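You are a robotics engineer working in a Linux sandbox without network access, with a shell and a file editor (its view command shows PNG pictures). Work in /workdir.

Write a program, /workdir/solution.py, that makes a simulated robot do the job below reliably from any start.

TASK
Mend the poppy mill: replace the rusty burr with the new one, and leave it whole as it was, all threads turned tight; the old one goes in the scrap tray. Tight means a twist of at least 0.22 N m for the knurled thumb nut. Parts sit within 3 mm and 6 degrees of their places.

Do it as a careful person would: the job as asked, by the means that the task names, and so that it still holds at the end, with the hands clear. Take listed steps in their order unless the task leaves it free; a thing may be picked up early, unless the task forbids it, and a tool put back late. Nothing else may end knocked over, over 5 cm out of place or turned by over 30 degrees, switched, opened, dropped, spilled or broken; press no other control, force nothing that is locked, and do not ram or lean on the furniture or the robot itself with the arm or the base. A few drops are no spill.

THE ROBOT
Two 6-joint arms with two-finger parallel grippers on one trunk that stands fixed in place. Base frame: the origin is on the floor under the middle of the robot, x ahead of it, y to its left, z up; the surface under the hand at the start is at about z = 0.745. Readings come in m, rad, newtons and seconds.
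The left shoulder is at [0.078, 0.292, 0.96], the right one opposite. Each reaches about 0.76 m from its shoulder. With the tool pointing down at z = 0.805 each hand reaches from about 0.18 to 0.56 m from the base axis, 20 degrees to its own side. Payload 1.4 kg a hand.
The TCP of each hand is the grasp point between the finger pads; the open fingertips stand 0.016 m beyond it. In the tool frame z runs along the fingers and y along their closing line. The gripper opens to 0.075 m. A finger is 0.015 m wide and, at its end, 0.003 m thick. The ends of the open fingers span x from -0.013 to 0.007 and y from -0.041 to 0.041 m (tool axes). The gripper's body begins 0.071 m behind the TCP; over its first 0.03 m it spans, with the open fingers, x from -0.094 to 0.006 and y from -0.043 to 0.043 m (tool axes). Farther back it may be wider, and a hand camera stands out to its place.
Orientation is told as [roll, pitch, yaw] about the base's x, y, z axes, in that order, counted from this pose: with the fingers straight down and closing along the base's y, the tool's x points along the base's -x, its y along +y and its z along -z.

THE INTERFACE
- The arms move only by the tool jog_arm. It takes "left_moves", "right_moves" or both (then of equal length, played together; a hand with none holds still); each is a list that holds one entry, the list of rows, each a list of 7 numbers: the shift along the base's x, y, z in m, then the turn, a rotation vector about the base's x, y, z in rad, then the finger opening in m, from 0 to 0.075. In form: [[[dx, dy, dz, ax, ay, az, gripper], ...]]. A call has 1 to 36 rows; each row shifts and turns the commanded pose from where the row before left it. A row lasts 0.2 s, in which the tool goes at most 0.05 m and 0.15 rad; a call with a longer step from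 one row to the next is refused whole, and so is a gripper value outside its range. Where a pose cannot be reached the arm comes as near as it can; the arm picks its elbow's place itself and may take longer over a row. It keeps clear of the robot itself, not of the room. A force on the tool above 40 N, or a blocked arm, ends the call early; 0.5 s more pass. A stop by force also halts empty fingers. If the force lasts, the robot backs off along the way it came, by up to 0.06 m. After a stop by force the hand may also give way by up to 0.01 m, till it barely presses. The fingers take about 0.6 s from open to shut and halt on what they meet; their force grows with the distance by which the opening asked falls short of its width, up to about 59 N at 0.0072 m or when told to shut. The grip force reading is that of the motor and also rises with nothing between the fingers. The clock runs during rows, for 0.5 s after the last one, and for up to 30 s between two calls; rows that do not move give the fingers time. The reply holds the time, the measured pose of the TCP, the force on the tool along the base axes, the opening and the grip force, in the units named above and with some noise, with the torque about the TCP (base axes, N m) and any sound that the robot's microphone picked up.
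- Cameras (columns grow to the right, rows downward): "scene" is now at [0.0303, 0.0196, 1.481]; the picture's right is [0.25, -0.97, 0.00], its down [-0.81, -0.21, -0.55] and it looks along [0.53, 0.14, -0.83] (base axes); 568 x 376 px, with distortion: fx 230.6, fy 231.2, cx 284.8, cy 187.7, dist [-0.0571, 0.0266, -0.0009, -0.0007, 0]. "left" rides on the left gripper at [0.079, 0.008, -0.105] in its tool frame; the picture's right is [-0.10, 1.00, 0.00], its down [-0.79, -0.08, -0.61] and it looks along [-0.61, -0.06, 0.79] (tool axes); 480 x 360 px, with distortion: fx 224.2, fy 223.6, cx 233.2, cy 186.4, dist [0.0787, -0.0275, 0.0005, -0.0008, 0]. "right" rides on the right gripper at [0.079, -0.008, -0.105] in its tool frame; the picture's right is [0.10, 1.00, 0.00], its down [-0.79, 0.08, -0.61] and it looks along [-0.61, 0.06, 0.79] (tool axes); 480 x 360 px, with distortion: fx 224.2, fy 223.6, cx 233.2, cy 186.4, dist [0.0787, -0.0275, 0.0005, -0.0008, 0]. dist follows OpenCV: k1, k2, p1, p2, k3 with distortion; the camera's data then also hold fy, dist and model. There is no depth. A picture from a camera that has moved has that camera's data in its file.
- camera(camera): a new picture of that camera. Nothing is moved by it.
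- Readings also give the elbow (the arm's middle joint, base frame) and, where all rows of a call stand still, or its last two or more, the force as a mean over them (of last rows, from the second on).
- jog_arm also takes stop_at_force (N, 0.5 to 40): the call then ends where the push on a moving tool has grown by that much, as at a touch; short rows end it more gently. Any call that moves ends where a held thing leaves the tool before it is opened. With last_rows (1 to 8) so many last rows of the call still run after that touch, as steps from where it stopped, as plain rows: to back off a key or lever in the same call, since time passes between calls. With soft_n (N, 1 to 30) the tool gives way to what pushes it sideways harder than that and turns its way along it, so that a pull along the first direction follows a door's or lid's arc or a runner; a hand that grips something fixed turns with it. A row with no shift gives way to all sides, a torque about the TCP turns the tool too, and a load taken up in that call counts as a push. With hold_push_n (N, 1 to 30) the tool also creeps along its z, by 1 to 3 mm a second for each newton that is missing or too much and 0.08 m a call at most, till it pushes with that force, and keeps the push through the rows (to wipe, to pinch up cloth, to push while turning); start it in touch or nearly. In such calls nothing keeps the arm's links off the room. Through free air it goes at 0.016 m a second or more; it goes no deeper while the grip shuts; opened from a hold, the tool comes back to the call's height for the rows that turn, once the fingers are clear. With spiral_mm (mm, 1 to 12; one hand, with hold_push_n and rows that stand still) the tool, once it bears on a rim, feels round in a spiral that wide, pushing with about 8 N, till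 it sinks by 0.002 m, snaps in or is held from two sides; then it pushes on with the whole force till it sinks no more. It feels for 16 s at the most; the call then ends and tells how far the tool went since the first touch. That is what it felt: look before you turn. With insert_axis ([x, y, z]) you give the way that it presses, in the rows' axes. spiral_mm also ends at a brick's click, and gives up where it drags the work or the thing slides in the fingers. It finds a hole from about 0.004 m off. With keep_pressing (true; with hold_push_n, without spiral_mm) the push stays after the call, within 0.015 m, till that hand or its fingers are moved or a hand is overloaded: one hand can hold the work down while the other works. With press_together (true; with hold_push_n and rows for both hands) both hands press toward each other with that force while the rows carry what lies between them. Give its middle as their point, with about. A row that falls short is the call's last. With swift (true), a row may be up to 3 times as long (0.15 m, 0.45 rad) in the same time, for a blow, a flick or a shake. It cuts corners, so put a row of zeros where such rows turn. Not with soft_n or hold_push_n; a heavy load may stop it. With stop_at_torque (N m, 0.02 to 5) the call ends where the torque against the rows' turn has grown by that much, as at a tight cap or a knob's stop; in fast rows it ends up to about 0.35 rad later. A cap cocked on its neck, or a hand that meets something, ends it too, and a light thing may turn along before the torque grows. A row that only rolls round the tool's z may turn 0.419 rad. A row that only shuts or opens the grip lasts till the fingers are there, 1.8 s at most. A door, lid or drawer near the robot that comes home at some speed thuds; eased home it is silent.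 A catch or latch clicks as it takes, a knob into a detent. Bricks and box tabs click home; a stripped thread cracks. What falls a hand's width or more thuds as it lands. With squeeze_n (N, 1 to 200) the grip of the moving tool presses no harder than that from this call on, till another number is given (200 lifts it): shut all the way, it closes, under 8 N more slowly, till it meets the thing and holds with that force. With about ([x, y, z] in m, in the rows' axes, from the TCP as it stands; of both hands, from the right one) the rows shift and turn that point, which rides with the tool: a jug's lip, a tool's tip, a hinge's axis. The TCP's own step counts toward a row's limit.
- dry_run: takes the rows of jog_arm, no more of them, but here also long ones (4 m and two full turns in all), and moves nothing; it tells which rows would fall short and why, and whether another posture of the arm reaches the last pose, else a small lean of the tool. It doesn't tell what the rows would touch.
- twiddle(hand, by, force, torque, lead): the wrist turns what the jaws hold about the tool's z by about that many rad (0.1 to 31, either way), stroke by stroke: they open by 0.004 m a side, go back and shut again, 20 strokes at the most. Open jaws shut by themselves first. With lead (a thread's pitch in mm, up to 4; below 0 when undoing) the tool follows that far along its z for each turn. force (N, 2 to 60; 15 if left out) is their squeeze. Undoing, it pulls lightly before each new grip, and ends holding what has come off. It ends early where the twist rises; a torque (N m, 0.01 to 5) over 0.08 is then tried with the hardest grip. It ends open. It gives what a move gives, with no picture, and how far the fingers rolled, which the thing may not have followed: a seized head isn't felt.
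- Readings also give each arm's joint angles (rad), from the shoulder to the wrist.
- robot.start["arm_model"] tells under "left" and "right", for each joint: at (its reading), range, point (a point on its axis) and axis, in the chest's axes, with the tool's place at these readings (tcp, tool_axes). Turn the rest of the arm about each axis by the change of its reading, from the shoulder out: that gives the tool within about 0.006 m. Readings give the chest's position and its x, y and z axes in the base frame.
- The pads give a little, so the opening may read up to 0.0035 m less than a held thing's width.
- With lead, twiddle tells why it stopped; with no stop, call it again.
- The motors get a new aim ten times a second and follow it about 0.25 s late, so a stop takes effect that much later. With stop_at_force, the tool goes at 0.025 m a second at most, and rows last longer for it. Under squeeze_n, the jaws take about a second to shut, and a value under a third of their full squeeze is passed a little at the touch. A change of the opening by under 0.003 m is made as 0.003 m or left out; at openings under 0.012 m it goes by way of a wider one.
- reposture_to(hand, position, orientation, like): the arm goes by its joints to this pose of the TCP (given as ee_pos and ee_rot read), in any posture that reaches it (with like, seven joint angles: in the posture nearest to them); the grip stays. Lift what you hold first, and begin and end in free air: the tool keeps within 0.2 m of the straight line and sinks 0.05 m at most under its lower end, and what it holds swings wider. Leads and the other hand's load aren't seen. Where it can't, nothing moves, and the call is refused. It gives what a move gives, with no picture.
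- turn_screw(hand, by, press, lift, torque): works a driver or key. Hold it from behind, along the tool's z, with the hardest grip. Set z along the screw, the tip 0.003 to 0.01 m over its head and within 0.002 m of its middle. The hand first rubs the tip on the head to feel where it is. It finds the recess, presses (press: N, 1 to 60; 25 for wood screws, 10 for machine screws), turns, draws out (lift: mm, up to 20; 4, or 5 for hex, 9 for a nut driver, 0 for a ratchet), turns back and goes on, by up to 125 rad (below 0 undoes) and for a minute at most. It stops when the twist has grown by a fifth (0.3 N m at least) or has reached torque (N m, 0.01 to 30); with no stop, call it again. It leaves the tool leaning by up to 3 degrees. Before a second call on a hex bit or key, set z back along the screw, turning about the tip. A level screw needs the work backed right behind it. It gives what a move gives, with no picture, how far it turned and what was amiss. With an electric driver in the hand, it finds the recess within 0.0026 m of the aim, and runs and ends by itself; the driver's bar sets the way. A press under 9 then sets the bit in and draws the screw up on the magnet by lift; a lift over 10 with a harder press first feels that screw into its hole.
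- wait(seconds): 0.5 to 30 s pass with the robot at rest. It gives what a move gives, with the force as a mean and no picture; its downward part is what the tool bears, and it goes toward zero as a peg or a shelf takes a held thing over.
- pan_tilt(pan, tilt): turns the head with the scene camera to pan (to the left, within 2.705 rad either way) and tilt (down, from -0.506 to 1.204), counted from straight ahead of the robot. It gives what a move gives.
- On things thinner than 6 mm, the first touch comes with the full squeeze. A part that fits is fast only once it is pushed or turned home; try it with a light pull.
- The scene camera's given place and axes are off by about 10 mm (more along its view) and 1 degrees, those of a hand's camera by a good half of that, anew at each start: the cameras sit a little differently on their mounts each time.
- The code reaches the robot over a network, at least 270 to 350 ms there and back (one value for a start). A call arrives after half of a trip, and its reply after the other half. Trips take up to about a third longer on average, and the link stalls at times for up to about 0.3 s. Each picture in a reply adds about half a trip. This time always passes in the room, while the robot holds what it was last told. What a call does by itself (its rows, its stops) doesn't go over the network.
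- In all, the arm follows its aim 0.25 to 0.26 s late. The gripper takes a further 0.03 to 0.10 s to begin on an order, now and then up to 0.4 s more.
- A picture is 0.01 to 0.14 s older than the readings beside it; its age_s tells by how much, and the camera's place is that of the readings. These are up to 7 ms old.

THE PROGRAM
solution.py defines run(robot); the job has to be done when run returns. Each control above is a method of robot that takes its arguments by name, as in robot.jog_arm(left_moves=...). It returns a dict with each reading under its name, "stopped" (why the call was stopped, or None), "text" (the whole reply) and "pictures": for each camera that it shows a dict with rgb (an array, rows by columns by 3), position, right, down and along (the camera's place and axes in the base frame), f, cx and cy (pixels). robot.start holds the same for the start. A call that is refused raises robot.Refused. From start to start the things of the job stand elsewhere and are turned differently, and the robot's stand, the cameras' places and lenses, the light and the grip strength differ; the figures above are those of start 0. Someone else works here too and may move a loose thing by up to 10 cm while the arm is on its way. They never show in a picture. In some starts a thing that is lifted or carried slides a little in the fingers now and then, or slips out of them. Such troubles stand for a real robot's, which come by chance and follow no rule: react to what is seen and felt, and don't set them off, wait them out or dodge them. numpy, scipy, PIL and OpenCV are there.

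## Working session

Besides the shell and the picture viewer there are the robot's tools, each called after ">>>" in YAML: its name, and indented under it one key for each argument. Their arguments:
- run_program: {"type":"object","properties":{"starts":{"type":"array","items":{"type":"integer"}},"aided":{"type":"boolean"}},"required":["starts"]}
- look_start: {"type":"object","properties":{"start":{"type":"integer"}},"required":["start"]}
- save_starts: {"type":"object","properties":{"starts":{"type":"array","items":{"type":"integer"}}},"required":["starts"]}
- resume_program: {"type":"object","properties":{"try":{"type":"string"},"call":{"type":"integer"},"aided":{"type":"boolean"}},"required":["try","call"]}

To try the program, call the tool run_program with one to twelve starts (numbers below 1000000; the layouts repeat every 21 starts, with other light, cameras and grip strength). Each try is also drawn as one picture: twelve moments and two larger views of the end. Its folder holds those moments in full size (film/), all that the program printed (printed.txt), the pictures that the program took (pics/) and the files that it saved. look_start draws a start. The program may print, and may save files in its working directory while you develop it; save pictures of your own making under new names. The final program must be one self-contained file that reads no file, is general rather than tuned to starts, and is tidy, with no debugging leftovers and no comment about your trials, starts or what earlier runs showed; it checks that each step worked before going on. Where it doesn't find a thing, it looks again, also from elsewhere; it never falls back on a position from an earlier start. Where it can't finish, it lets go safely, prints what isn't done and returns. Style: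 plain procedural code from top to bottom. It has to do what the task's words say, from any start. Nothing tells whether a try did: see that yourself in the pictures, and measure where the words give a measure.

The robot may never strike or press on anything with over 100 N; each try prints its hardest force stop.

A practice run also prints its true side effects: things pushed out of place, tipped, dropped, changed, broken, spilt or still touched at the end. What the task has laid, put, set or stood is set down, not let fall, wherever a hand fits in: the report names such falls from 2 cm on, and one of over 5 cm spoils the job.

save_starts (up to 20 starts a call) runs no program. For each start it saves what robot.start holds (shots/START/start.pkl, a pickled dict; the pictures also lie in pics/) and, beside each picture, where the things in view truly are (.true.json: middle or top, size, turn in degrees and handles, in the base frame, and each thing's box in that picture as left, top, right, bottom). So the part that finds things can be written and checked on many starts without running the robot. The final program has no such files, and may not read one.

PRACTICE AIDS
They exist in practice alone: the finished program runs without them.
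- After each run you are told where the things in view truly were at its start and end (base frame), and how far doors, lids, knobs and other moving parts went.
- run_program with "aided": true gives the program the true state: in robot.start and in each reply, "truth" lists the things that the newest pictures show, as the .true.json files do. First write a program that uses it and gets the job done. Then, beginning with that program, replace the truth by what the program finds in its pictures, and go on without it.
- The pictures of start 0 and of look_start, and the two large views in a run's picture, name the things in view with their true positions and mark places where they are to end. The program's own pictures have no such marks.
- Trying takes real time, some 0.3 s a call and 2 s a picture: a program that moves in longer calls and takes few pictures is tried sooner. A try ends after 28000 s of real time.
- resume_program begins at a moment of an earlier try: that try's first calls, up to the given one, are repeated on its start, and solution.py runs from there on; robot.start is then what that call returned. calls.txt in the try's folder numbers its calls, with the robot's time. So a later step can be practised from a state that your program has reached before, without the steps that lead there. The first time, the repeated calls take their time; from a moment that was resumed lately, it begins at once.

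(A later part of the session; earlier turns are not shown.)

View /workdir/v/a.png

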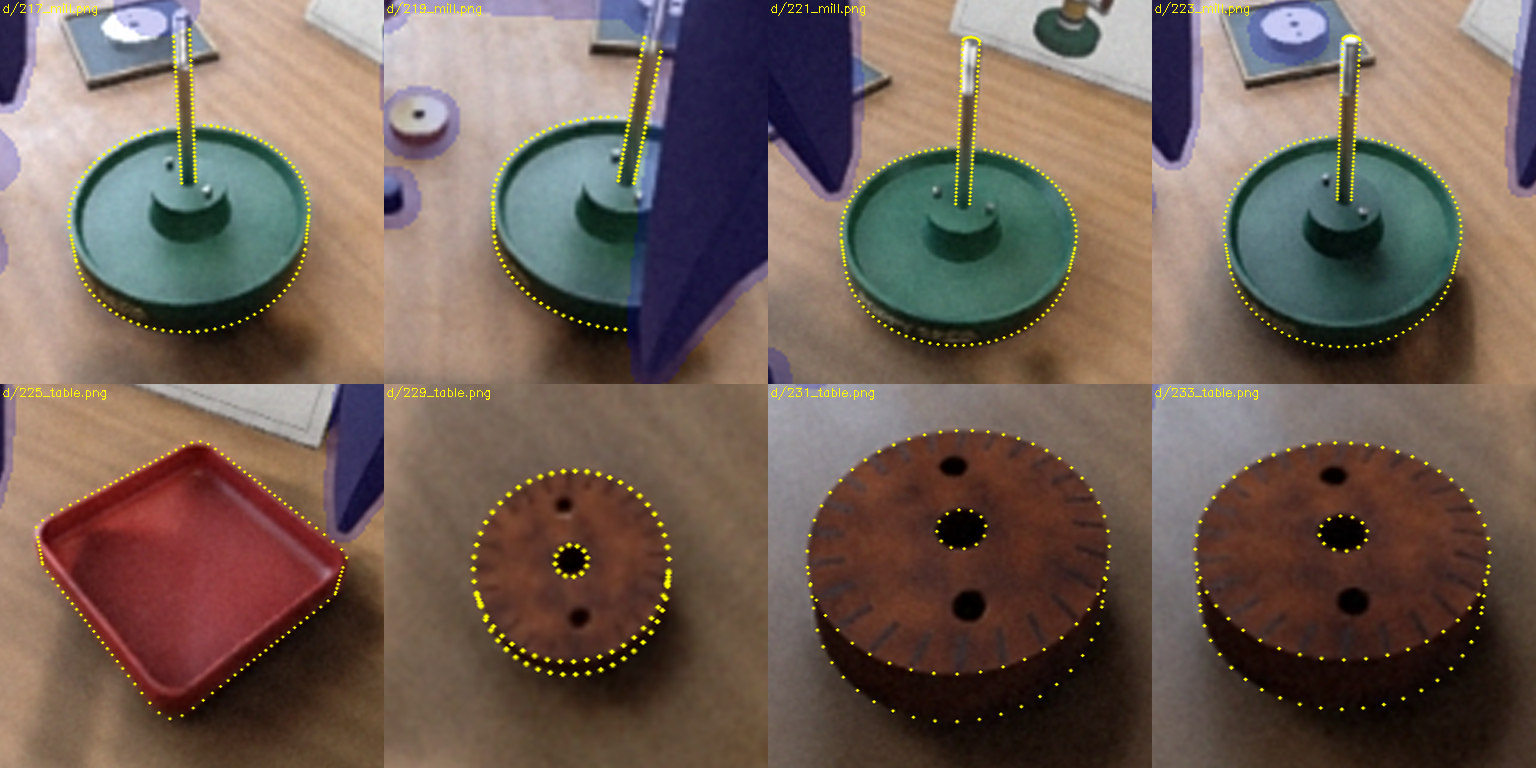

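```bash
cd /workdir && cat > go.sh <<'E'
#!/bin/bash
# go.sh 'arguments of dev.run'
printf "import sys\nsys.path.insert(0,'/workdir')\nimport dev\n$2\ndef run(robot):\n    dev.run(robot,$1)\n" > /workdir/solution.py
E
chmod +x go.sh; ./go.sh "resume=('025_start0',213)"
```

```text
(no output)
```

>>> resume_program:
  try: "025_start0"
  call: 213
  aided: true

```text
start 0: the program ran to its end; ended at 603 s after 129 calls; force stops 0; side effects: none; picture: runs/026_start0/film.png
truly, at the start (base frame, m): poppy mill foot middle [0.441, 0.165, 0.821], turned -83.0 degrees; new burr middle [0.528, 0.369, 0.757], turned -105.0 degrees; dark runner middle [0.441, 0.165, 0.809], turned -83.0 degrees; brass hopper middle [0.441, 0.165, 0.837], turned -83.0 degrees; mill crank middle [0.445, 0.131, 0.868], turned -83.0 degrees; thrust collar middle [0.441, 0.165, 0.867], turned -83.0 degrees; knurled thumb nut middle [0.441, 0.165, 0.88], turned -83.0 degrees; axle cap middle [0.441, 0.165, 0.896], turned -83.0 degrees; rusty burr middle [0.441, 0.165, 0.793], turned -83.0 degrees; scrap top [0.543, -0.088, 0.749], turned -113.0 degrees; serviette middle [0.544, -0.363, 0.766], its own corners [[0.512, -0.341, 0.746], [0.521, -0.447, 0.746], [0.634, -0.363, 0.757], [0.534, -0.266, 0.746]], 22% lying open; scrap tray middle [0.543, -0.088, 0.756], turned -113.0 degrees; spares board middle [0.528, 0.369, 0.75], turned -105.0 degrees
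truly, at the end (base frame, m): poppy mill foot middle [0.44, 0.166, 0.821], turned -76.0 degrees; new burr middle [0.44, 0.166, 0.793], turned 106.0 degrees; dark runner middle [0.242, 0.134, 0.755], turned -94.0 degrees; thrust collar middle [0.263, 0.227, 0.751], turned -84.0 degrees; axle cap middle [0.318, 0.205, 0.753], turned -83.0 degrees; rusty burr middle [0.55, -0.087, 0.755], turned -147.0 degrees; scrap top [0.544, -0.088, 0.749], turned -113.0 degrees; scrap tray middle [0.544, -0.088, 0.756], turned -113.0 degrees; serviette middle [0.544, -0.363, 0.766], its own corners [[0.512, -0.341, 0.746], [0.521, -0.447, 0.746], [0.634, -0.363, 0.757], [0.534, -0.266, 0.746]], 22% lying open; spares board middle [0.528, 0.369, 0.75], turned -105.0 degrees
EXC Trouble('the runner cannot be picked up')
calls 342 t 602.2 real 466
```

```bash
cd /workdir && cut -c1-200 runs/026_start0/log.txt | sed 's/  */ /g'
```

```text
213 376.3 === step 7
213 376.3 > scrap_rusty_burr
214 381.9 drive 21 push 0 p=[-217.7 314.9 220.1] yaw=34 w=75.0 miss [-1.2 0.1 0.1] 
214 381.9 > calibrate right rusty burr 0.090 
215 385.3 drive 12 push 0 p=[-198.4 -283.3 120.6] yaw=43 w=75.0 miss [-3.8 -2.3 -4.4] 
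216 385.3 camera True share=0.99 n=90 d=[ 4.6 3. -1.1][ 0.6 -0.4 -0.5] sd=0.13 [ 73.7 -10.3 -113.4]
217 385.3 table True share=0.90 n=91 d=[-15.7 7.1 -7.5][-2.8 -0.1 2.4] sd=0.59 sweep=0.92 | rusty burr rel=[-155.9 -235.4 6. ] yaw=-120.2 tilt=[0. 0.] ERR=[ 1.1 -2.4 -0. ] tyaw=-119.0 ttil
218 389.8 drive 9 push 0 p=[-167.1 -294.5 89.1] yaw=72 w=75.0 miss [-1.1 -1.5 -0.9] 
219 389.8 table True share=0.87 n=91 d=[1.6 2.1 0.7][ 0.4 -0.5 0.9] sd=0.32 sweep=0.92 | rusty burr rel=[-155.7 -234.5 6. ] yaw=-120.2 tilt=[0. 0.] ERR=[ 1.3 -1.5 -0. ] tyaw=-119.0 ttilt=0
220 393.6 drive 11 push 0 p=[ 7.4 -312.2 119.2] yaw=21 w=75.0 miss [-4.1 -2.7 -0.8] 
220 393.6 > find_on_table right scrap tray
221 393.6 table True share=0.93 n=109 d=[ 8.1 -2.7 -10.2][-0.1 0.7 5.6] sd=0.21 sweep=0.85 | scrap tray rel=[ 110.6 -262.5 11. ] yaw=154.6 tilt=[0. 0.] ERR=[ 8.6 -9.5 -0. ] tyaw=-113.0 ttil
221 393.6 > pick_up right rusty burr 
222 397.8 drive 11 push 0 p=[-156.2 -232.3 40. ] yaw=43 w=75.0 miss [-0.5 2.2 -2. ] 
222 397.8 > find_on_table right rusty burr
223 397.8 table True share=0.85 n=89 d=[-0.2 2.7 3.2][ 0.2 -0.3 -0.9] sd=0.22 sweep=0.90 | rusty burr rel=[-155.5 -232.7 6. ] yaw=-120.2 tilt=[0. 0.] ERR=[ 1.5 0.3 -0. ] tyaw=-119.0 ttilt
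224 399.8 drive 2 push 0 p=[-155.9 -233.5 10.4] yaw=42 w=75.0 miss [-0.4 -0.8 -1.1] 
224 399.8 nudge miss [-0.4 -0.8 -1.1]
225 401.4 fingers 0.0 p=[-155.1 -232.9 10.8] yaw=42 w=52.7
226 403.0 drive 3 push 0 p=[-152.5 -231.4 28.1] yaw=42 w=52.7 miss [3.5 2.4 3.3] part=[-152.5 -231.4 17.3]
227 403.0 held True share=0.96 n=67 d=[ 0.2 0.3 -0.6][ 0.1 -0.1 0. ] sd=0.21 hold [ 4.4 0.1 10.5] lean 23.9
228 408.1 drive 17 push 0 p=[ 114. -262.8 62.4] yaw=21 w=52.7 miss [ 3.6 -0.2 6. ] part=[ 114.3 -262.7 51. ]
228 408.1 > find_on_table right scrap tray
229 408.1 table True share=0.75 n=69 d=[-3.8 -2.1 -0.6][0.9 0.1 0.9] sd=0.25 sweep=0.88 | scrap tray rel=[ 108.7 -263. 11. ] yaw=156.2 tilt=[0. 0.] ERR=[ 6.7 -10. -0. ] tyaw=-113.0 ttilt=0
229 408.1 > set_down right [ 565. -108. 4.] 0.363
230 411.9 drive 10 push 0 p=[ 110.5 -262.2 27.3] yaw=21 w=52.5 miss [ 2. 1. -0.1] part=[ 110.7 -262. 15.9]
231 413.5 drive 3 push 2.5 p=[ 113.3 -261. 24.4] yaw=21 w=52.5 miss [3.3 1.6 7.6] part=[ 113.7 -260.8 13. ]
232 415.1 fingers 0.075 p=[ 112.4 -261.5 22.8] yaw=21 w=74.5
233 416.5 drive 2 push 0 p=[ 116.1 -260.1 55.3] yaw=21 w=74.5 miss [3.7 1.4 2. ] 
233 416.5 > find_on_table right rusty burr
234 416.5 table False share=0.35 n=91 d=[42.3 38.9 3. ][ 0.1 -0.3 0.3] sd=0.30 sweep=0.54 | rusty burr rel=[ 113.7 -260.8 10. ] yaw=-141.6 tilt=[0. 0.] ERR=[ 4.7 -8.8 -0. ] tyaw=-147.0 ttil
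235 419.6 drive 7 push 0 p=[ 49.1 -300.5 163.7] yaw=21 w=74.5 miss [0.6 1. 3.7] 
236 419.6 table False share=0.52 n=33 d=[129.2 -57.1 -0.3][-0. 0. -0.] sd=0.41 sweep=0.61 | rusty burr rel=[ 113.7 -260.8 10. ] yaw=-141.6 tilt=[0. 0.] ERR=[ 4.7 -8.8 -0. ] tyaw=-147.0 ttil
237 423.0 drive 8 push 0 p=[ 53.5 -345.2 156.3] yaw=81 w=74.5 miss [ 0.5 0.6 -3.7] 
238 423.0 table True share=0.82 n=74 d=[-4. -2.3 4.1][ 0.4 0. -0.3] sd=0.39 sweep=0.73 | rusty burr rel=[ 111.6 -262.4 10. ] yaw=-141.6 tilt=[0. 0.] ERR=[ 2.6 -10.4 -0. ] tyaw=-147.0 tt
239 427.6 drive 14 push 0 p=[-217.3 -624.2 220.4] yaw=-34 w=74.5 miss [-0.7 1.1 0.4] 
239 427.6 === step 8
239 427.6 > put_on new burr
239 427.6 > fetch new burr 1.308 -0.349
239 427.6 > pick_up left new burr 
239 427.6 > pick_up left new burr 
240 431.4 drive 13 push 0 p=[ 87.4 204.2 49.8] yaw=7 w=75.0 miss [-1.5 2.2 1.8] 
240 431.4 > find_on_table left new burr
241 431.4 table True share=0.83 n=90 d=[-5.8 3.2 -0.6][ 0.2 -0.1 0.1] sd=0.21 sweep=0.74 | new burr rel=[ 83.5 204.6 12. ] yaw=0.0 tilt=[0. 0.] ERR=[-3.5 0.6 -0. ] tyaw=-105.0 ttilt=0
241 431.4 yaw 0.703822672367096 new burr rel=[ 83.5 204.6 12. ] yaw=73.8 tilt=[0. 0.] ERR=[-3.5 0.6 -0. ] tyaw=-105.0 ttilt=0
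242 435.2 drive 9 push 0 p=[ 83.2 206. 47.3] yaw=7 w=75.0 miss [-0.3 1.4 -0.7] 
242 435.2 > find_on_table left new burr
243 435.2 table True share=0.84 n=90 d=[-0.3 2.8 -0.2][0.1 0. 0.2] sd=0.17 sweep=0.73 | new burr rel=[ 83.9 206.7 12. ] yaw=73.8 tilt=[0. 0.] ERR=[-3.1 2.7 -0. ] tyaw=-105.0 ttilt=0
243 435.2 yaw 0.7653401593367258 new burr rel=[ 83.9 206.7 12. ] yaw=75.3 tilt=[0. 0.] ERR=[-3.1 2.7 -0. ] tyaw=-105.0 ttilt=0
244 437.5 drive 3 push 0 p=[ 83.9 206.1 18.5] yaw=7 w=75.0 miss [ 0. -0.6 1. ] 
244 437.5 nudge miss [ 0. -0.6 1. ]
245 439.1 fingers 0.0 p=[ 84.5 206.1 19. ] yaw=7 w=53.0
246 440.7 drive 3 push 0 p=[ 79.9 205.1 25.6] yaw=7 w=53.0 miss [-2.9 -0.8 -6.5] part=[ 79.3 205. 12.5]
247 440.7 held True share=0.87 n=69 d=[0.4 0.1 0.4][ 0.2 -0. -0. ] sd=0.20 hold [ 5.6 0. 11.3] lean 26.1
247 440.7 yaw 0.6943703393141428 new burr rel=[ 79.3 205.1 18.8] yaw=74.0 tilt=[ 1. -0.1] ERR=[-3.7 2.1 -0.2] tyaw=-105.0 ttilt=1
247 440.7 > set_down left [420. 500. 0.] 1.392
248 446.3 drive 18 push 0 p=[-38.6 345.6 25.3] yaw=80 w=53.0 miss [-2. 0.7 0.7] part=[-38.6 345.4 12.7]
249 447.9 drive 3 push 2.5 p=[-33.7 346.3 14.1] yaw=80 w=53.0 miss [1.7 0.7 1.1] part=[-33.6 346.2 1.5]
250 449.5 fingers 0.075 p=[-34.1 345.7 13.3] yaw=80 w=75.0
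251 450.9 drive 2 push 0 p=[-34.7 346.2 42.2] yaw=80 w=75.0 miss [-0.6 0.5 -1.6] 
251 450.9 > find_on_table left new burr
252 450.9 table True share=0.93 n=89 d=[0. 0.6 3.1][ 0.7 -0.1 -0. ] sd=0.19 sweep=0.73 | new burr rel=[-33.6 346.1 6. ] yaw=146.9 tilt=[0. 0.] ERR=[-1.6 1.1 -0. ] tyaw=-32.0 ttilt=0
252 450.9 > pick_up left new burr 
253 457.3 drive 23 push 0 p=[-33.3 347.7 42.9] yaw=-56 w=75.0 miss [0.3 1.6 0.9] 
253 457.3 > find_on_table left new burr
254 457.3 table True share=0.96 n=81 d=[1. 1.5 2.1][-0.1 -0.1 -0.1] sd=0.26 sweep=0.97 | new burr rel=[-33.3 347.8 6. ] yaw=146.9 tilt=[0. 0.] ERR=[-1.3 2.8 -0. ] tyaw=-32.0 ttilt=0
254 457.3 yaw 0.8985662534832954 new burr rel=[-33.3 347.8 6. ] yaw=148.5 tilt=[0. 0.] ERR=[-1.3 2.8 -0. ] tyaw=-32.0 ttilt=0
255 459.6 drive 3 push 0 p=[-33.4 348.3 11.5] yaw=-56 w=75.0 miss [-0. 0.5 0. ] 
255 459.6 nudge miss [-0. 0.5 0. ]
256 461.2 fingers 0.0 p=[-33.6 347.8 11.5] yaw=-56 w=53.0
257 462.8 drive 3 push 0 p=[-37.2 346.3 20.6] yaw=-56 w=53.0 miss [-2.9 -1. -4.6] part=[-37.2 346.2 9.1]
257 462.8 > thread_on new burr 1.308
258 468.1 drive 21 push 0 p=[ 11. 40.8 170.3] yaw=75 w=53.0 miss [ 0.4 1.3 -2.2] part=[ 11. 40.9 158.8]
259 468.1 held True share=1.00 n=61 d=[ 0.1 0. -1. ][ 3.1 -0.8 0. ] sd=0.61 hold [-4.4 -0.1 11.7] lean -23.3
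259 468.1 mill True share=0.66 n=157 d=[-1.8 0.5 -5.6][ 1. -0.1 0. ] sd=0.09 sweep=0.93 | new burr rel=[ 14.3 42.9 170.1] yaw=-81.0 tilt=[-1.1 -1.9] ERR=[0.3 0.9 4.1] tyaw=99.0 ttilt=1
259 468.1 yaw 0.8151943534612656 mill rel=[ 0. 0. 76.] yaw=-84.1 tilt=[0. 0.] ERR=[0. 0. 0.] tyaw=-83.0 ttilt=0
259 468.1 yaw 0.7220105330149332 new burr rel=[ 14.3 42.9 170.1] yaw=-80.2 tilt=[-1.1 -1.9] ERR=[0.3 0.9 4.1] tyaw=99.0 ttilt=1
260 471.0 drive 4 push 0 p=[ -0.5 0.2 170.1] yaw=75 w=53.0 miss [-0.5 -0.4 -2.4] part=[ -0.6 -0.4 157.6]
261 472.3 drive 1 push 0 p=[ 0.6 0.7 168.7] yaw=75 w=53.0 miss [0.6 0.1 1.2] part=[ 0.6 0.1 156.2]
264 475.5 nudge miss [-0. 0.2 1.1]
265 475.5 held True share=0.94 n=61 d=[ 0. 0.1 -0.3][ 0.6 -0.2 -0. ] sd=0.61 hold [-4.6 -0.1 11.9] lean -23.9
265 475.5 mill True share=0.64 n=56 d=[0.7 1.4 1.8][ 0.2 -0.1 -0. ] sd=0.31 sweep=0.91 | new burr rel=[ -0.7 -1.7 158.8] yaw=-80.0 tilt=[ 0. -0.6] ERR=[-0.7 0.3 1.8] tyaw=99.0 ttilt=2
268 479.2 nudge miss [0.2 0. 0.7]
269 480.8 drive 3 push 4 p=[ -0.1 1.6 157.7] yaw=75 w=53.0 miss [-0.8 1.3 -6.5] part=[ -0.2 1.3 144.9]
269 480.8 > slide_home new burr 0.042
270 483.9 drive 10 push 0 p=[-0.4 1.2 64.2] yaw=71 w=53.0 miss [ 0.2 0.2 -0.2] part=[-0.4 0.6 51.5]
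271 485.7 drive 4 push 4 p=[ 0.7 0.6 60.3] yaw=71 w=53.0 miss [-0.1 0.3 4.2] part=[ 0.6 0. 47.5]
272 486.9 drive 1 push 0 p=[ 1. 2.1 62.4] yaw=73 w=53.0 miss [ 1.6 1.2 -2.1] part=[ 0.8 1.5 49.6]
273 488.6 drive 3 push 4 p=[ 0.8 -0.3 56.9] yaw=73 w=53.0 miss [-0. -0.6 0.8] part=[ 0.8 -0.9 44.1]
274 489.8 drive 1 push 0 p=[-1.1 0.3 57.8] yaw=70 w=53.0 miss [-0.6 -0.6 -6.6] part=[-1.6 -0.2 45.1]
275 491.2 drive 2 push 4 p=[ 0.9 0.8 57.5] yaw=70 w=53.0 miss [0.1 0.5 1.4] part=[ 0.5 0.3 44.7]
276 492.7 drive 2 push 0 p=[ 0.4 2. 60.1] yaw=75 w=53.0 miss [ 1.1 1.1 -4.4] part=[ 0.4 1.5 47.3]
277 494.3 drive 3 push 4 p=[ 1. 1.1 58.7] yaw=75 w=53.0 miss [0.2 0.8 2.6] part=[ 1.1 0.5 46. ]
278 495.7 drive 2 push 0 p=[-0.8 0.4 59.3] yaw=69 w=53.0 miss [-0.3 -0.5 -5.2] part=[-1.3 -0.1 46.5]
279 497.2 drive 2 push 4 p=[ 0.9 0.2 58.8] yaw=69 w=53.0 miss [ 0.1 -0.1 2.8] part=[ 0.4 -0.3 46.1]
280 498.8 drive 2 push 0 p=[ 0.1 2.6 57.6] yaw=75 w=53.0 miss [ 0.9 1.7 -6.8] part=[ 0.4 2.1 44.8]
281 500.3 drive 2 push 4 p=[ 1.1 2. 57. ] yaw=75 w=53.0 miss [0.3 1.7 0.8] part=[ 1.5 1.5 44.2]
282 502.1 drive 3 push 0 p=[-0.4 2. 59.4] yaw=66 w=52.5 miss [ 0. 1.1 -5.1] part=[-0.8 1.5 46.6]
283 503.6 drive 2 push 4 p=[ 0.9 1.5 59.1] yaw=65 w=52.5 miss [0.1 1.2 3. ] part=[ 0.6 1. 46.3]
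284 505.4 drive 4 push 0 p=[-0.2 4.6 57.6] yaw=77 w=52.5 miss [ 0.7 3.7 -6.8] part=[ 0.2 4.3 44.8]
285 506.9 drive 2 push 4 p=[ 0.5 4.3 56.4] yaw=77 w=52.5 miss [-0.4 4. 0.3] part=[ 0.9 3.8 43.6]
286 508.4 fingers 0.075 p=[-1.9 3.8 54.5] yaw=78 w=74.5
287 510.1 drive 3 push 0 p=[-2. 1.5 80.9] yaw=78 w=74.5 miss [-2. 1.5 -2.6] 
288 510.1 mill True share=0.59 n=201 d=[ 0.6 1.3 -2.5][ 0.2 -0.1 0. ] sd=0.06 sweep=0.89 | 
288 510.1 === step 9
288 510.1 > put_on runner
288 510.1 > fetch runner 1.308 -0.349
288 510.1 > pick_up left runner 
289 517.1 !! left hand out of reach, approached as far as the arm can: row 27 (row 27: the arm would meet the robot's body; short by 0.038 m and 0.017 rad)
289 517.1 drive 28 push 0 p=[-192.8 -47.3 102.4] yaw=-120 w=74.5 miss [ 5.2 -13.9 58.4] 
289 517.1 > find_on_table left runner
290 517.1 table True share=0.95 n=81 d=[-3.5 0.4 1.6][-0. 0.1 -0.1] sd=0.28 sweep=0.57 | runner rel=[-200.9 -33. 10. ] yaw=-96.9 tilt=[0. 0.] ERR=[-2.9 -1. -0. ] tyaw=-94.0 ttilt=0
290 517.1 yaw 0.8261851966381073 runner rel=[-200.9 -33. 10. ] yaw=-94.7 tilt=[0. 0.] ERR=[-2.9 -1. -0. ] tyaw=-94.0 ttilt=0
291 519.9 !! left hand out of reach, approached as far as the arm can: row 6 (row 6: the arm would meet the robot's body; short by 0.016 m and 0.017 rad)
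291 519.9 drive 7 push 0 p=[-187.2 -59.5 100.6] yaw=-120 w=74.5 miss [ 13.7 -26.5 88.1] 
292 522.8 drive 8 push 0 p=[-187.8 -62.3 100. ] yaw=-120 w=74.5 miss [ 13.1 -29.3 87.5] 
293 525.6 drive 8 push 0 p=[-187. -62.2 100.1] yaw=-119 w=74.5 miss [ 13.9 -29.2 87.6] 
295 528.0 !! left hand out of reach, approached as far as the arm can: row 1 (row 1: the arm would meet the robot's body; short by 0.024 m and 0.052 rad)
296 529.2 !! left hand out of reach, approached as far as the arm can: row 1 (row 1: the arm would meet the robot's body; short by 0.043 m and 0.087 rad)
297 530.2 !! left hand out of reach, approached as far as the arm can: row 1 (row 1: the arm would meet the robot's body; short by 0.043 m and 0.087 rad)
298 531.2 !! left hand out of reach, approached as far as the arm can: row 1 (row 1: the arm would meet the robot's body; short by 0.045 m and 0.087 rad)
299 532.4 !! left hand out of reach, approached as far as the arm can: row 1 (row 1: the arm would meet the robot's body; short by 0.042 m and 0.087 rad)
299 532.4 nudge miss [ 5.7 -14.5 84.6]
300 534.8 !! left hand out of reach, approached as far as the arm can: row 8 (row 8: the arm can't take that pose from this posture; short by 0.017 m and 0.035 rad)
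300 534.8 fingers 0.0 p=[ -69.2 -305.4 297.3] yaw=-111 w=0.0
301 535.9 !! left hand out of reach, approached as far as the arm can: row 1 (row 1: the arm can't take that pose from this posture; short by 0.043 m and 0.087 rad)
301 535.9 fingers 0.075 p=[ -72.6 -298.6 291.3] yaw=-113 w=74.7
302 538.8 !! left hand out of reach, approached as far as the arm can: row 10 (row 10: the arm would meet the robot's body; short by 0.006 m and 0.0 rad)
302 538.8 drive 12 push 0 p=[-205.1 -37.8 104.9] yaw=-118 w=74.7 miss [-4.1 -4.9 60.9] 
302 538.8 > find_on_table left runner
303 538.8 table True share=0.93 n=76 d=[0.7 0.9 0.4][ 0. 0. -0.] sd=0.28 sweep=0.59 | runner rel=[-200.2 -32.3 10. ] yaw=-94.7 tilt=[0. 0.] ERR=[-2.2 -0.3 -0. ] tyaw=-94.0 ttilt=0
303 538.8 yaw 0.8316471328337988 runner rel=[-200.2 -32.3 10. ] yaw=-93.1 tilt=[0. 0.] ERR=[-2.2 -0.3 -0. ] tyaw=-94.0 ttilt=0
304 541.7 !! left hand out of reach, approached as far as the arm can: row 6 (row 6: the arm would meet the robot's body; short by 0.016 m and 0.017 rad)
304 541.7 drive 7 push 0 p=[-197.2 -54.8 99.7] yaw=-118 w=74.7 miss [ 3. -22.5 87.2] 
305 544.5 drive 7 push 0 p=[-197.1 -55.9 99.4] yaw=-118 w=74.7 miss [ 3.1 -23.6 86.9] 
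306 547.2 drive 7 push 0 p=[-196.6 -57.5 100.3] yaw=-118 w=74.7 miss [ 3.6 -25.2 87.8] 
308 549.5 !! left hand out of reach, approached as far as the arm can: row 1 (row 1: the arm would meet the robot's body; short by 0.032 m and 0.052 rad)
309 550.5 !! left hand out of reach, approached as far as the arm can: row 1 (row 1: the arm would meet the robot's body; short by 0.043 m and 0.087 rad)
310 551.6 !! left hand out of reach, approached as far as the arm can: row 1 (row 1: the arm would meet the robot's body; short by 0.045 m and 0.087 rad)
311 552.6 !! left hand out of reach, approached as far as the arm can: row 1 (row 1: the arm would meet the robot's body; short by 0.047 m and 0.087 rad)
312 553.6 !! left hand out of reach, approached as far as the arm can: row 1 (row 1: the arm would meet the robot's body; short by 0.032 m and 0.052 rad)
312 553.6 nudge miss [ -1.7 -13.6 86.8]
313 555.7 !! left hand out of reach, approached as far as the arm can: row 6 (row 6: joint 4 at its end (1 is at the shoulder); short by 0.047 m and 0.087 rad)
313 555.7 fingers 0.0 p=[-137.8 -221. 251.3] yaw=-113 w=0.0
314 557.2 !! left hand out of reach, approached as far as the arm can: row 1 (row 1: joint 4 at its end (1 is at the shoulder); short by 0.046 m and 0.087 rad)
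314 557.2 fingers 0.075 p=[-139. -221.7 253.9] yaw=-113 w=74.5
315 560.0 !! left hand out of reach, approached as far as the arm can: row 9 (row 9: the arm would meet the robot's body; short by 0.038 m and 0.017 rad)
315 560.0 drive 10 push 0 p=[-198.4 -49. 97.4] yaw=-116 w=74.5 miss [ 1.8 -16.7 53.4] 
315 560.0 > find_on_table left runner
316 560.0 table True share=0.94 n=77 d=[0.1 0.4 0.2][ 0. 0. -0.] sd=0.27 sweep=0.59 | runner rel=[-200. -32. 10.] yaw=-93.1 tilt=[0. 0.] ERR=[-2. 0. -0.] tyaw=-94.0 ttilt=0
316 560.0 yaw 0.8502358843882878 runner rel=[-200. -32. 10.] yaw=-93.6 tilt=[0. 0.] ERR=[-2. 0. -0.] tyaw=-94.0 ttilt=0
317 562.6 !! left hand out of reach, approached as far as the arm can: row 5 (row 5: the arm would meet the robot's body; short by 0.016 m and 0.017 rad)
317 562.6 drive 7 push 0 p=[-191.7 -62.9 96.2] yaw=-116 w=74.5 miss [ 8.3 -31. 83.7] 
318 565.2 drive 7 push 0 p=[-191.4 -62.6 96.3] yaw=-116 w=74.5 miss [ 8.7 -30.6 83.8] 
319 567.9 drive 7 push 0 p=[-190.9 -63.7 96.7] yaw=-116 w=74.5 miss [ 9.2 -31.7 84.2] 
321 570.4 !! left hand out of reach, approached as far as the arm can: row 1 (row 1: the arm would meet the robot's body; short by 0.03 m and 0.052 rad)
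322 571.4 !! left hand out of reach, approached as far as the arm can: row 1 (row 1: the arm would meet the robot's body; short by 0.044 m and 0.105 rad)
323 572.5 !! left hand out of reach, approached as far as the arm can: row 1 (row 1: the arm would meet the robot's body; short by 0.045 m and 0.105 rad)
324 573.5 !! left hand out of reach, approached as far as the arm can: row 1 (row 1: the arm would meet the robot's body; short by 0.047 m and 0.105 rad)
325 574.8 !! left hand out of reach, approached as far as the arm can: row 2 (row 2: the arm would meet the robot's body; short by 0.037 m and 0.087 rad)
325 574.8 nudge miss [-9.3 10.1 83.4]
326 577.2 !! left hand out of reach, approached as far as the arm can: row 8 (row 8: joint 4 at its end (1 is at the shoulder); short by 0.04 m and 0.087 rad)
326 577.2 fingers 0.0 p=[-106.2 -257.1 296.2] yaw=-108 w=0.0
327 578.7 !! left hand out of reach, approached as far as the arm can: row 1 (row 1: joint 4 at its end (1 is at the shoulder); short by 0.044 m and 0.105 rad)
327 578.7 fingers 0.075 p=[-108.1 -254.5 294.2] yaw=-108 w=74.7
328 581.7 !! left hand out of reach, approached as far as the arm can: row 10 (row 10: the arm would meet the robot's body; short by 0.05 m and 0.017 rad)
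328 581.7 drive 11 push 0 p=[-201.3 -47.6 99.7] yaw=-116 w=74.7 miss [ -1.3 -15.6 55.7] 
328 581.7 > find_on_table left runner
329 581.7 table True share=0.92 n=74 d=[-0. 0.2 0.4][ 0. 0. -0.] sd=0.27 sweep=0.59 | runner rel=[-200. -31.9 10. ] yaw=-93.6 tilt=[0. 0.] ERR=[-2. 0.1 -0. ] tyaw=-94.0 ttilt=0
329 581.7 yaw 0.8562051951885223 runner rel=[-200. -31.9 10. ] yaw=-93.1 tilt=[0. 0.] ERR=[-2. 0.1 -0. ] tyaw=-94.0 ttilt=0
330 584.4 !! left hand out of reach, approached as far as the arm can: row 5 (row 5: the arm would meet the robot's body; short by 0.013 m and 0.017 rad)
330 584.4 drive 7 push 0 p=[-196.6 -56.9 97.8] yaw=-116 w=74.7 miss [ 3.5 -25. 85.3] 
331 587.1 drive 7 push 0 p=[-195.4 -59.4 98.7] yaw=-116 w=74.7 miss [ 4.7 -27.5 86.2] 
332 589.7 drive 7 push 0 p=[-194.7 -59.9 97.7] yaw=-117 w=74.7 miss [ 5.3 -28. 85.2] 
334 592.2 !! left hand out of reach, approached as far as the arm can: row 1 (row 1: the arm would meet the robot's body; short by 0.032 m and 0.052 rad)
335 593.3 !! left hand out of reach, approached as far as the arm can: row 1 (row 1: the arm would meet the robot's body; short by 0.043 m and 0.087 rad)
336 594.4 !! left hand out of reach, approached as far as the arm can: row 1 (row 1: the arm would meet the robot's body; short by 0.047 m and 0.105 rad)
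337 595.4 !! left hand out of reach, approached as far as the arm can: row 1 (row 1: the arm would meet the robot's body; short by 0.047 m and 0.105 rad)
338 596.4 !! left hand out of reach, approached as far as the arm can: row 1 (row 1: the arm would meet the robot's body; short by 0.026 m and 0.052 rad)
338 596.4 nudge miss [ -0.6 -13.8 86.1]
339 598.5 !! left hand out of reach, approached as far as the arm can: row 6 (row 6: joint 4 at its end (1 is at the shoulder); short by 0.014 m and 0.017 rad)
339 598.5 fingers 0.0 p=[-117.3 -252.6 270.6] yaw=-109 w=0.0
340 599.5 !! left hand out of reach, approached as far as the arm can: row 1 (row 1: joint 4 at its end (1 is at the shoulder); short by 0.045 m and 0.087 rad)
340 599.5 fingers 0.075 p=[-120.2 -247.8 269.3] yaw=-109 w=74.5
341 602.2 !! left hand out of reach, approached as far as the arm can: row 9 (row 9: the arm would meet the robot's body; short by 0.003 m and 0.0 rad)
341 602.2 drive 11 push 0 p=[-207.7 -32.5 103.5] yaw=-116 w=74.5 miss [-7.7 -0.7 59.5] 
341 602.2 > find_on_table left runner
342 602.2 table True share=0.97 n=77 d=[-0. -0.8 0.1][-0. 0. 0.] sd=0.27 sweep=0.58 | runner rel=[-200. -32.5 10. ] yaw=-93.1 tilt=[0. 0.] ERR=[-2. -0.5 -0. ] tyaw=-94.0 ttilt=0
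342 602.2 yaw 0.8539296835660934 runner rel=[-200. -32.5 10. ] yaw=-93.3 tilt=[0. 0.] ERR=[-2. -0.5 -0. ] tyaw=-94.0 ttilt=0
342 602.2 EXC Trouble('the runner cannot be picked up')
342 602.2 EXC Trouble('the runner cannot be picked up')
342 602.2 EXC Trouble('the runner cannot be picked up')
Traceback (most recent call last):
 File "/tmp/sol_3788.py", line 1240, in fetch
 if pick_up(arm, part, suitable):
 ~~~~~~~^^^^^^^^^^^^^^^^^^^^^
 File "/workdir/hooks.py", line 27, in g
 try: out=fn(*a,**k)
 ~~^^^^^^^^
 File "/tmp/sol_3788.py", line 1021, in pick_up
 raise Trouble(f"the {part.name} cannot be picked up")
sol.Trouble: the runner cannot be picked up
```

```bash
cd /workdir && python replay.py 026_start0 >/dev/null; python mont.py v/a.png 4 0.8 d/221_table.png d/229_table.png d/234_table.png d/243_table.png d/259_mill.png d/259_held.png d/265_mill.png d/288_mill.png
```

```text
(no output)
```

View /workdir/v/a.png

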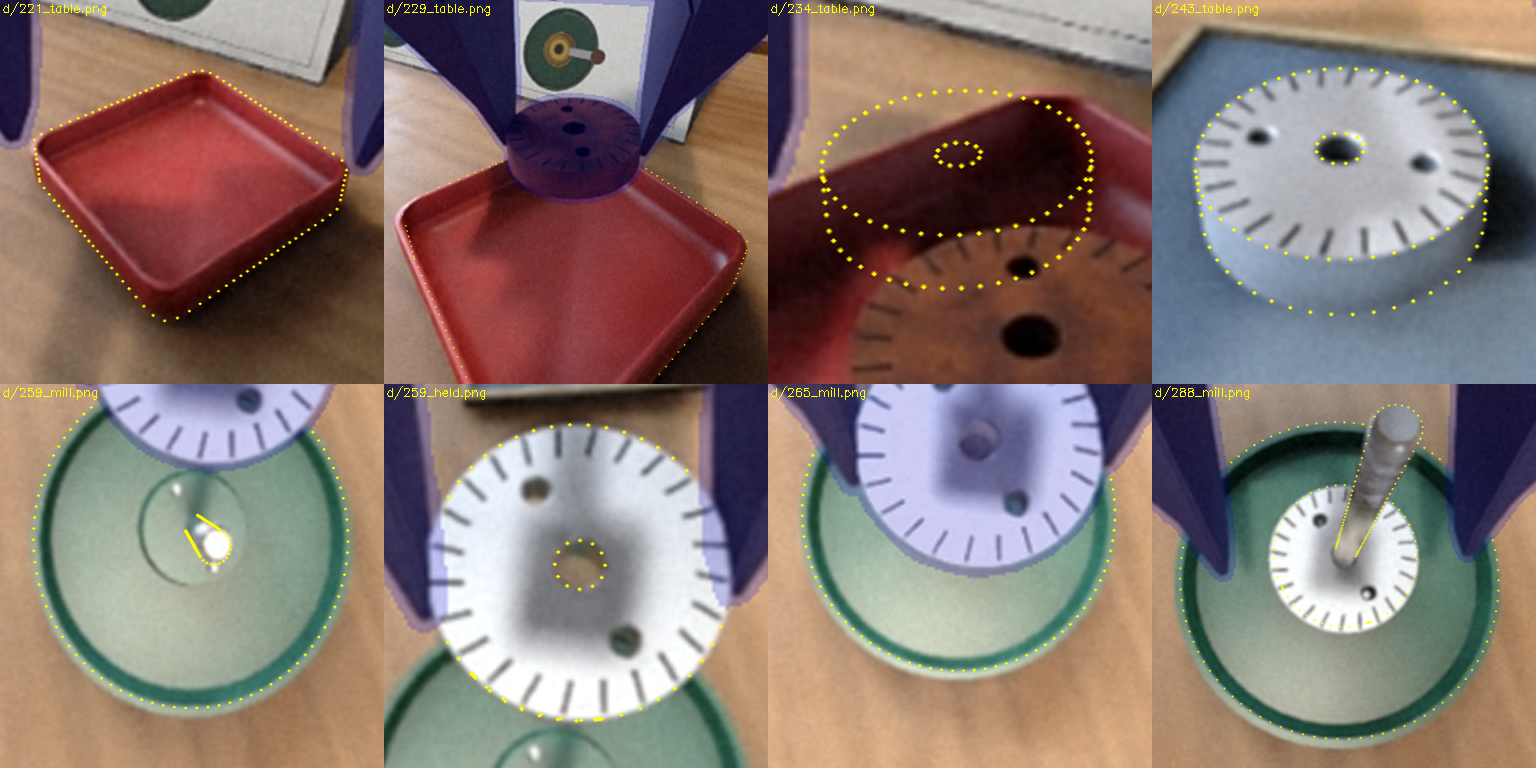

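```bash
cd /workdir && cat > collect.py <<'E'
"""fits of old runs, made with their own code"""
import sys,pickle,dev,hooks,numpy as np
def collect(run):
    fo=dev.folder(run); sol=dev.load(open(fo+'/sol.py').read()); old=dev.records(fo); n0=old[0][1].get('n0',0); r=dev.Robot(None,old,n0); data=[]; f=open('/dev/null','w')
    if n0:
        import glob; dev.load_state(sol,r,f'{fo}/state_{n0}.pkl'); first=pickle.load(open(f'{fo}/state_{n0}.pkl','rb'))['index']
    hooks.install(sol,r,f,data=data)
    if hasattr(sol,'sight_mill'):
        sm=sol.sight_mill
        def g(arm,view):
            out=sm(arm,view)
            if out: data.append(dict(kind='mill',n=r.n,view=sol.masked(view,[arm.part] if arm.part else []),thing=sol.mill_shape(),mill=sol.world.foot.p,truth=dict(r.seen),arm=sol.SimpleNamespace(**vars(arm))))
            return out
        sol.sight_mill=g
    try:
        if n0:
            for step,parts,_ in sol.plan()[first:]: step(*parts)
        else: sol.run(r)
    except BaseException as e: print(run,repr(e)[:80])
    for d in data:
        d['run']=run
        if d['kind']!='held' and d.get('arm') is not None:
            a=d['arm']; d['view'].p,d['view'].R=a.p+a.R@a.camera_p,a.R@a.camera_R
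        d['view'].rgb=d['view'].rgb.astype(np.uint8); d['view'].logs=None
        if d.get('arm') is not None and d['arm'].part: d['arm'].part=sol.SimpleNamespace(**vars(d['arm'].part))
    pickle.dump(data,open(f'/workdir/fits/{run}.pkl','wb')); print(run,len(data))
def fits(*runs):
    import glob; out=[]
    for f in sorted(sum([glob.glob(f'/workdir/fits/{r}*.pkl') for r in runs or['']],[])):
        for d in pickle.load(open(f,'rb')):
            v=d['view']; v.rgb=v.rgb.astype(np.float32); v.logs=np.log(v.rgb+12); out.append(d)
    return out
if __name__=='__main__':
    for run in sys.argv[1:]: collect(run)
E
mkdir -p fits; python collect.py 024_start0 024_start2 024_start12 025_start0 026_start0
cat > /tmp/u.py <<'E'
import sys; sys.path.insert(0,'/workdir')
import dev,collect,numpy as np,cv2
sol=dev.load(); rows=[]
for d in collect.fits():
    if d['kind']!='mill': continue
    if d['run']=='025_start0' and d['n']>213: continue
    v=d['view']; e=v.p-d['mill']; a0=np.arctan2(e[1],e[0])*0
    ang=np.linspace(0,2*np.pi,300); rad=np.linspace(76,54,56)/1000
    P=d['mill']+np.stack([rad[:,None]*np.cos(ang),rad[:,None]*np.sin(ang),np.full((56,300),.0295)],-1)
    uv=sol.pixels(v,P); im=sol.sample(v.rgb,uv)[:,:,::-1].astype(np.uint8).copy()
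    k=int(round((76-67.9)/22*55)); im[k,::12]=(0,255,255)
    cv2.putText(im,f"{d['run'][4:]}:{d['n']}",(2,54),0,.35,(255,255,255)); rows.append(np.pad(im,((1,1),(2,2),(0,0))))
print(len(rows)); rows+= [rows[0]*0]*(-len(rows)%5)
cv2.imwrite('/workdir/v/a.png',np.vstack([np.hstack(rows[i:i+5]) for i in range(0,len(rows),5)]))
E
python /tmp/u.py
```

```text
024_start0 Trouble('the hopper does not come off')
024_start0 20
024_start2 Trouble('the left arm was stopped on its way')
024_start2 18
024_start12 Trouble('the hopper does not come off')
024_start12 19
025_start0 Trouble('the right hand cannot reach')
025_start0 20
026_start0 Trouble('the runner cannot be picked up')
026_start0 22
48
```

View /workdir/v/a.png

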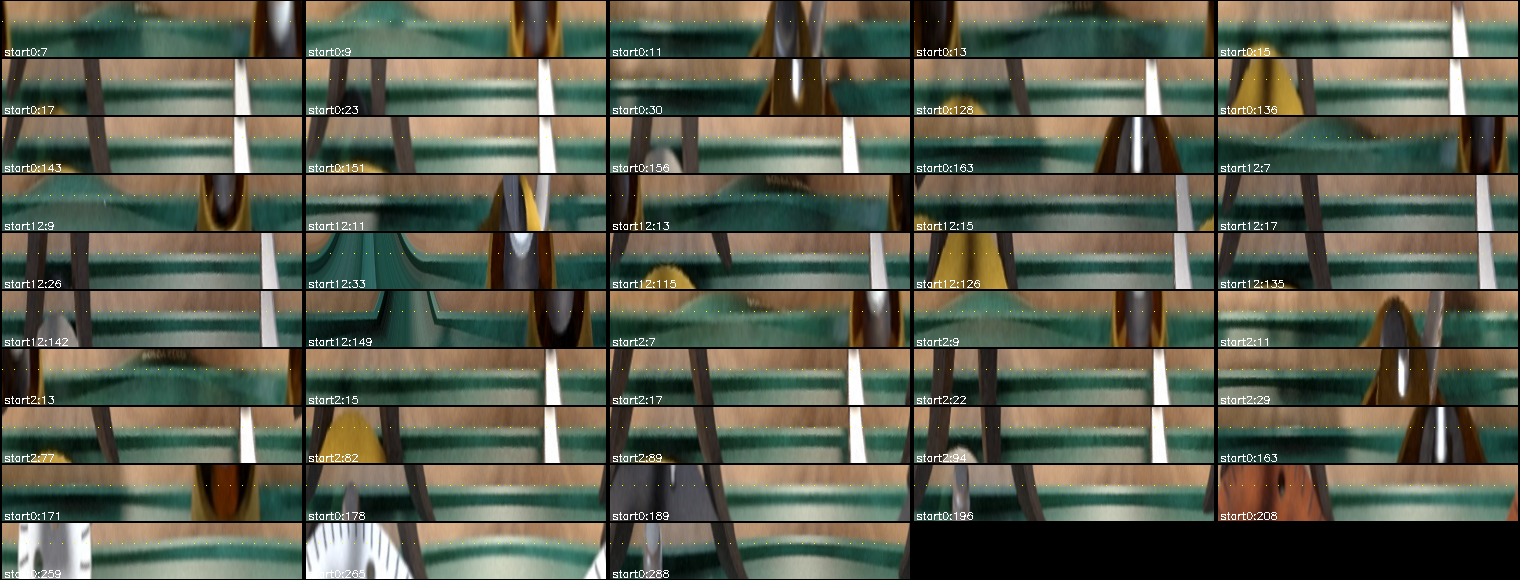

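```bash
cd /workdir && cat > /tmp/e.py <<'E'
import sys; sys.path.insert(0,'/workdir')
from ed import *
rep('''        change, doubt_left, _ = refine(altered(view, rgb=100 * view.logs), lambda change: edges_at(change, 1),
                                       doubt, change, (10, 5, 3))
''','''        rough, tone = edges_at(change, 1), view.logs @ thing.hue
        if len(rough.uv):
            tone = np.clip(tone - np.median(sample(tone, rough.uv + 12 * rough.normal)), -0.9, 0)
        change, doubt_left, _ = refine(altered(view, rgb=tone[..., None] * 30 * thing.hue), lambda change: edges_at(change, 1),
                                       doubt, change, (10, 5, 3))
''')
rep('''    tray.place = "filled"
''','''    tray.place, burr.hue = "filled", np.float32([3, -2, 0])
''')
E
python /tmp/e.py; cat > refit.py <<'E'
"""re-run the sightings of a recorded run with the present vision code (motion is taken from the record)"""
import sys,os,shutil,dev,hooks,numpy as np
def refit(run,draw=None,out=None,data=None,at=None):
    fo=dev.folder(run); own=open(fo+'/sol.py').read(); new=dev.source(); cut=lambda s:(s.index('# ---------------------------------------------------------------- pictures'),s.index('# ---------------------------------------------------------------- choosing attitudes'))
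    a,b=cut(own); c,d=cut(new); sol=dev.load(own[:a]+new[c:d]+own[b:]); old=dev.records(fo); n0=old[0][1].get('n0',0); at=at or n0; r=dev.Robot(None,old[at-n0:],at)
    if draw: shutil.rmtree(draw,ignore_errors=True); os.makedirs(draw)
    dev.play(sol,r,open(out or '/tmp/replay.txt','w'),at and f'{fo}/state_{at}.pkl',keep=False,draw=draw,data=data)
if __name__=='__main__': refit(sys.argv[1],'/workdir/d',at=int(sys.argv[2]) if len(sys.argv)>2 else None)
E
cat > /tmp/u.py <<'E'
import sys; sys.path.insert(0,'/workdir')
import dev,collect,numpy as np,cv2
sol=dev.load(); sol.make_things(); W=sol.world; rng=np.random.default_rng(0)
for d in collect.fits():
    if d['kind']!='mill': continue
    out=[]
    for k in range(3):
        doubt=np.diag(np.square([.004,.004,.006,.015,.015,.001])); ch=np.r_[rng.normal(size=3)*.003,0,0,0]
        c,dl,s=sol.fit_upright(d['view'],W.foot,d['thing'],doubt,ch,doubt); out.append(np.r_[(c[:3]+np.cross(c[3:],[0,0,.152]))*1000,s*10])
    out=np.array(out)
    if np.abs(out[:,:3]).max()>.8 or out[:,3].min()<7: print(d['run'],d['n'],*out)
E
python /tmp/u.py
cat > map0.py <<'E'
import numpy as np,re,pickle
def main(sol,r):
    sol.set_up(r); W=sol.world; a=W.left; sol.rest(W.right); sol.travel(a,np.array([.36,.2,.1]),sol.attitude(0,0)); out=[]; first=True
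    for y in(-.16,-.05,.05,.15,.25,.35,.45):
      for yaw,lean in((95,-22),(-95,-22),(0,0),(60,0),(-60,0),(100,0),(-100,0),(0,26),(-70,26),(70,26)):
        p,R,_=sol.forward(a,a.command); rows=[]; xs=np.arange(.36,.175,-.01)
        for x in xs:
            t=np.array([x,y,.02]); Rn=sol.attitude(sol.bearing(a,t)+np.radians(yaw),np.radians(lean))
            rows.append([*(t-p).tolist(),*sol.turn_of(Rn@R.T).tolist(),.075]); p,R=t,Rn
        try: text=r.dry_run(left_moves=[rows])['text']
        except Exception as e: text='refused '+str(e)
        out.append((y,yaw,lean,text))
    pickle.dump(out,open('map.pkl','wb'))
E
./go.sh "main=map0.main" "import map0"
```

```text
024_start0 13 [16.3  7.2 -2.7  5.7] [16.4  7.  -2.7  5.6] [16.2  7.4 -2.8  5.7]
024_start12 7 [ 1.7 -1.   1.1  8.3] [ 1.7 -1.   1.1  8.3] [ 1.7 -1.   1.1  8.3]
024_start2 7 [ 1.  -1.   0.2  8.1] [ 1.1 -1.   0.1  8.1] [ 1.  -1.   0.1  8. ]
024_start2 13 [11.1  4.6  0.9  4.7] [11.9  4.5  1.4  5. ] [13.4  5.1  0.7  4.9]
025_start0 217 [1.4 0.4 7.6 8.5] [1.3 0.4 7.6 8.4] [1.4 0.4 7.5 8.7]
025_start0 219 [-2.3 -2.3  3.5  8.4] [-2.2 -2.1  3.3  8.4] [-2.2 -2.2  3.4  8.3]
025_start0 223 [-6.8 -9.5 -0.9  7.4] [-5.3 -7.8 -1.6  7.1] [-0.2 -1.2 -1.6  8. ]
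026_start0 259 [ 0.6 -1.   3.5  9.1] [ 0.2 -0.   3.4  8.9] [ 0.3 -0.2  3.4  9.1]
026_start0 265 [-1.3 -2.6  0.2 10. ] [-1.2 -2.6  0.3 10. ] [-1.2 -2.5  0.3 10. ]
026_start0 288 [-1.4 -1.6  3.3  9.5] [-1.4 -1.6  3.3  9.5] [-1.4 -1.6  3.3  9.5]
```

>>> run_program:
  starts: [0]
  aided: true

```text
start 0: the program ran to its end; ended at 28 s after 72 calls; force stops 0; side effects: pm cap is still touched; picture: runs/027_start0/film.png
truly, at the start (base frame, m): poppy mill foot middle [0.441, 0.165, 0.821], turned -83.0 degrees; new burr middle [0.528, 0.369, 0.757], turned -105.0 degrees; dark runner middle [0.441, 0.165, 0.809], turned -83.0 degrees; brass hopper middle [0.441, 0.165, 0.837], turned -83.0 degrees; mill crank middle [0.445, 0.131, 0.868], turned -83.0 degrees; thrust collar middle [0.441, 0.165, 0.867], turned -83.0 degrees; knurled thumb nut middle [0.441, 0.165, 0.88], turned -83.0 degrees; axle cap middle [0.441, 0.165, 0.896], turned -83.0 degrees; rusty burr middle [0.441, 0.165, 0.793], turned -83.0 degrees; scrap top [0.543, -0.088, 0.749], turned -113.0 degrees; serviette middle [0.544, -0.363, 0.766], its own corners [[0.512, -0.341, 0.746], [0.521, -0.447, 0.746], [0.634, -0.363, 0.757], [0.534, -0.266, 0.746]], 22% lying open; scrap tray middle [0.543, -0.088, 0.756], turned -113.0 degrees; spares board middle [0.528, 0.369, 0.75], turned -105.0 degrees
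truly, at the end (base frame, m): poppy mill foot middle [0.441, 0.165, 0.821], turned -83.0 degrees; new burr middle [0.528, 0.369, 0.757], turned -105.0 degrees; dark runner middle [0.441, 0.165, 0.809], turned -83.0 degrees; brass hopper middle [0.441, 0.165, 0.837], turned -83.0 degrees; mill crank middle [0.445, 0.131, 0.868], turned -83.0 degrees; thrust collar middle [0.441, 0.165, 0.867], turned -83.0 degrees; knurled thumb nut middle [0.441, 0.165, 0.88], turned -83.0 degrees; axle cap middle [0.441, 0.165, 0.896], turned -83.0 degrees; rusty burr middle [0.441, 0.165, 0.793], turned -83.0 degrees; scrap top [0.543, -0.088, 0.749], turned -113.0 degrees; spares board middle [0.528, 0.369, 0.75], turned -105.0 degrees; scrap tray middle [0.543, -0.088, 0.756], turned -113.0 degrees; serviette middle [0.544, -0.363, 0.766], its own corners [[0.512, -0.341, 0.746], [0.521, -0.447, 0.746], [0.634, -0.363, 0.757], [0.534, -0.266, 0.746]], 22% lying open; mill leaflet middle [0.756, 0.094, 0.878], turned -91.0 degrees
calls 72 t 5.2 real 65
```

```bash
cd /workdir && python - <<'E'
import pickle,re,glob
o=pickle.load(open(glob.glob('runs/027*/map.pkl')[0],'rb'))
print(o[1][3][:900]); print(o[31][3][:900])
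E
```

```text
left hand would fall short: row 1, 2, 3, 9, 10, 11, 12, 13, 14, 15, 16, 17, 18, 19 (row 1: the arm can't take that pose from this posture; short by 0.052 m and 0.367 rad; no clear posture reaches the last pose from here)
left hand would fall short: row 10, 11, 12, 13, 14, 15, 16, 17, 18, 19 (row 10: the arm would meet the robot's body; short by 0.013 m and 0.035 rad; no clear posture reaches the last pose from here)
```

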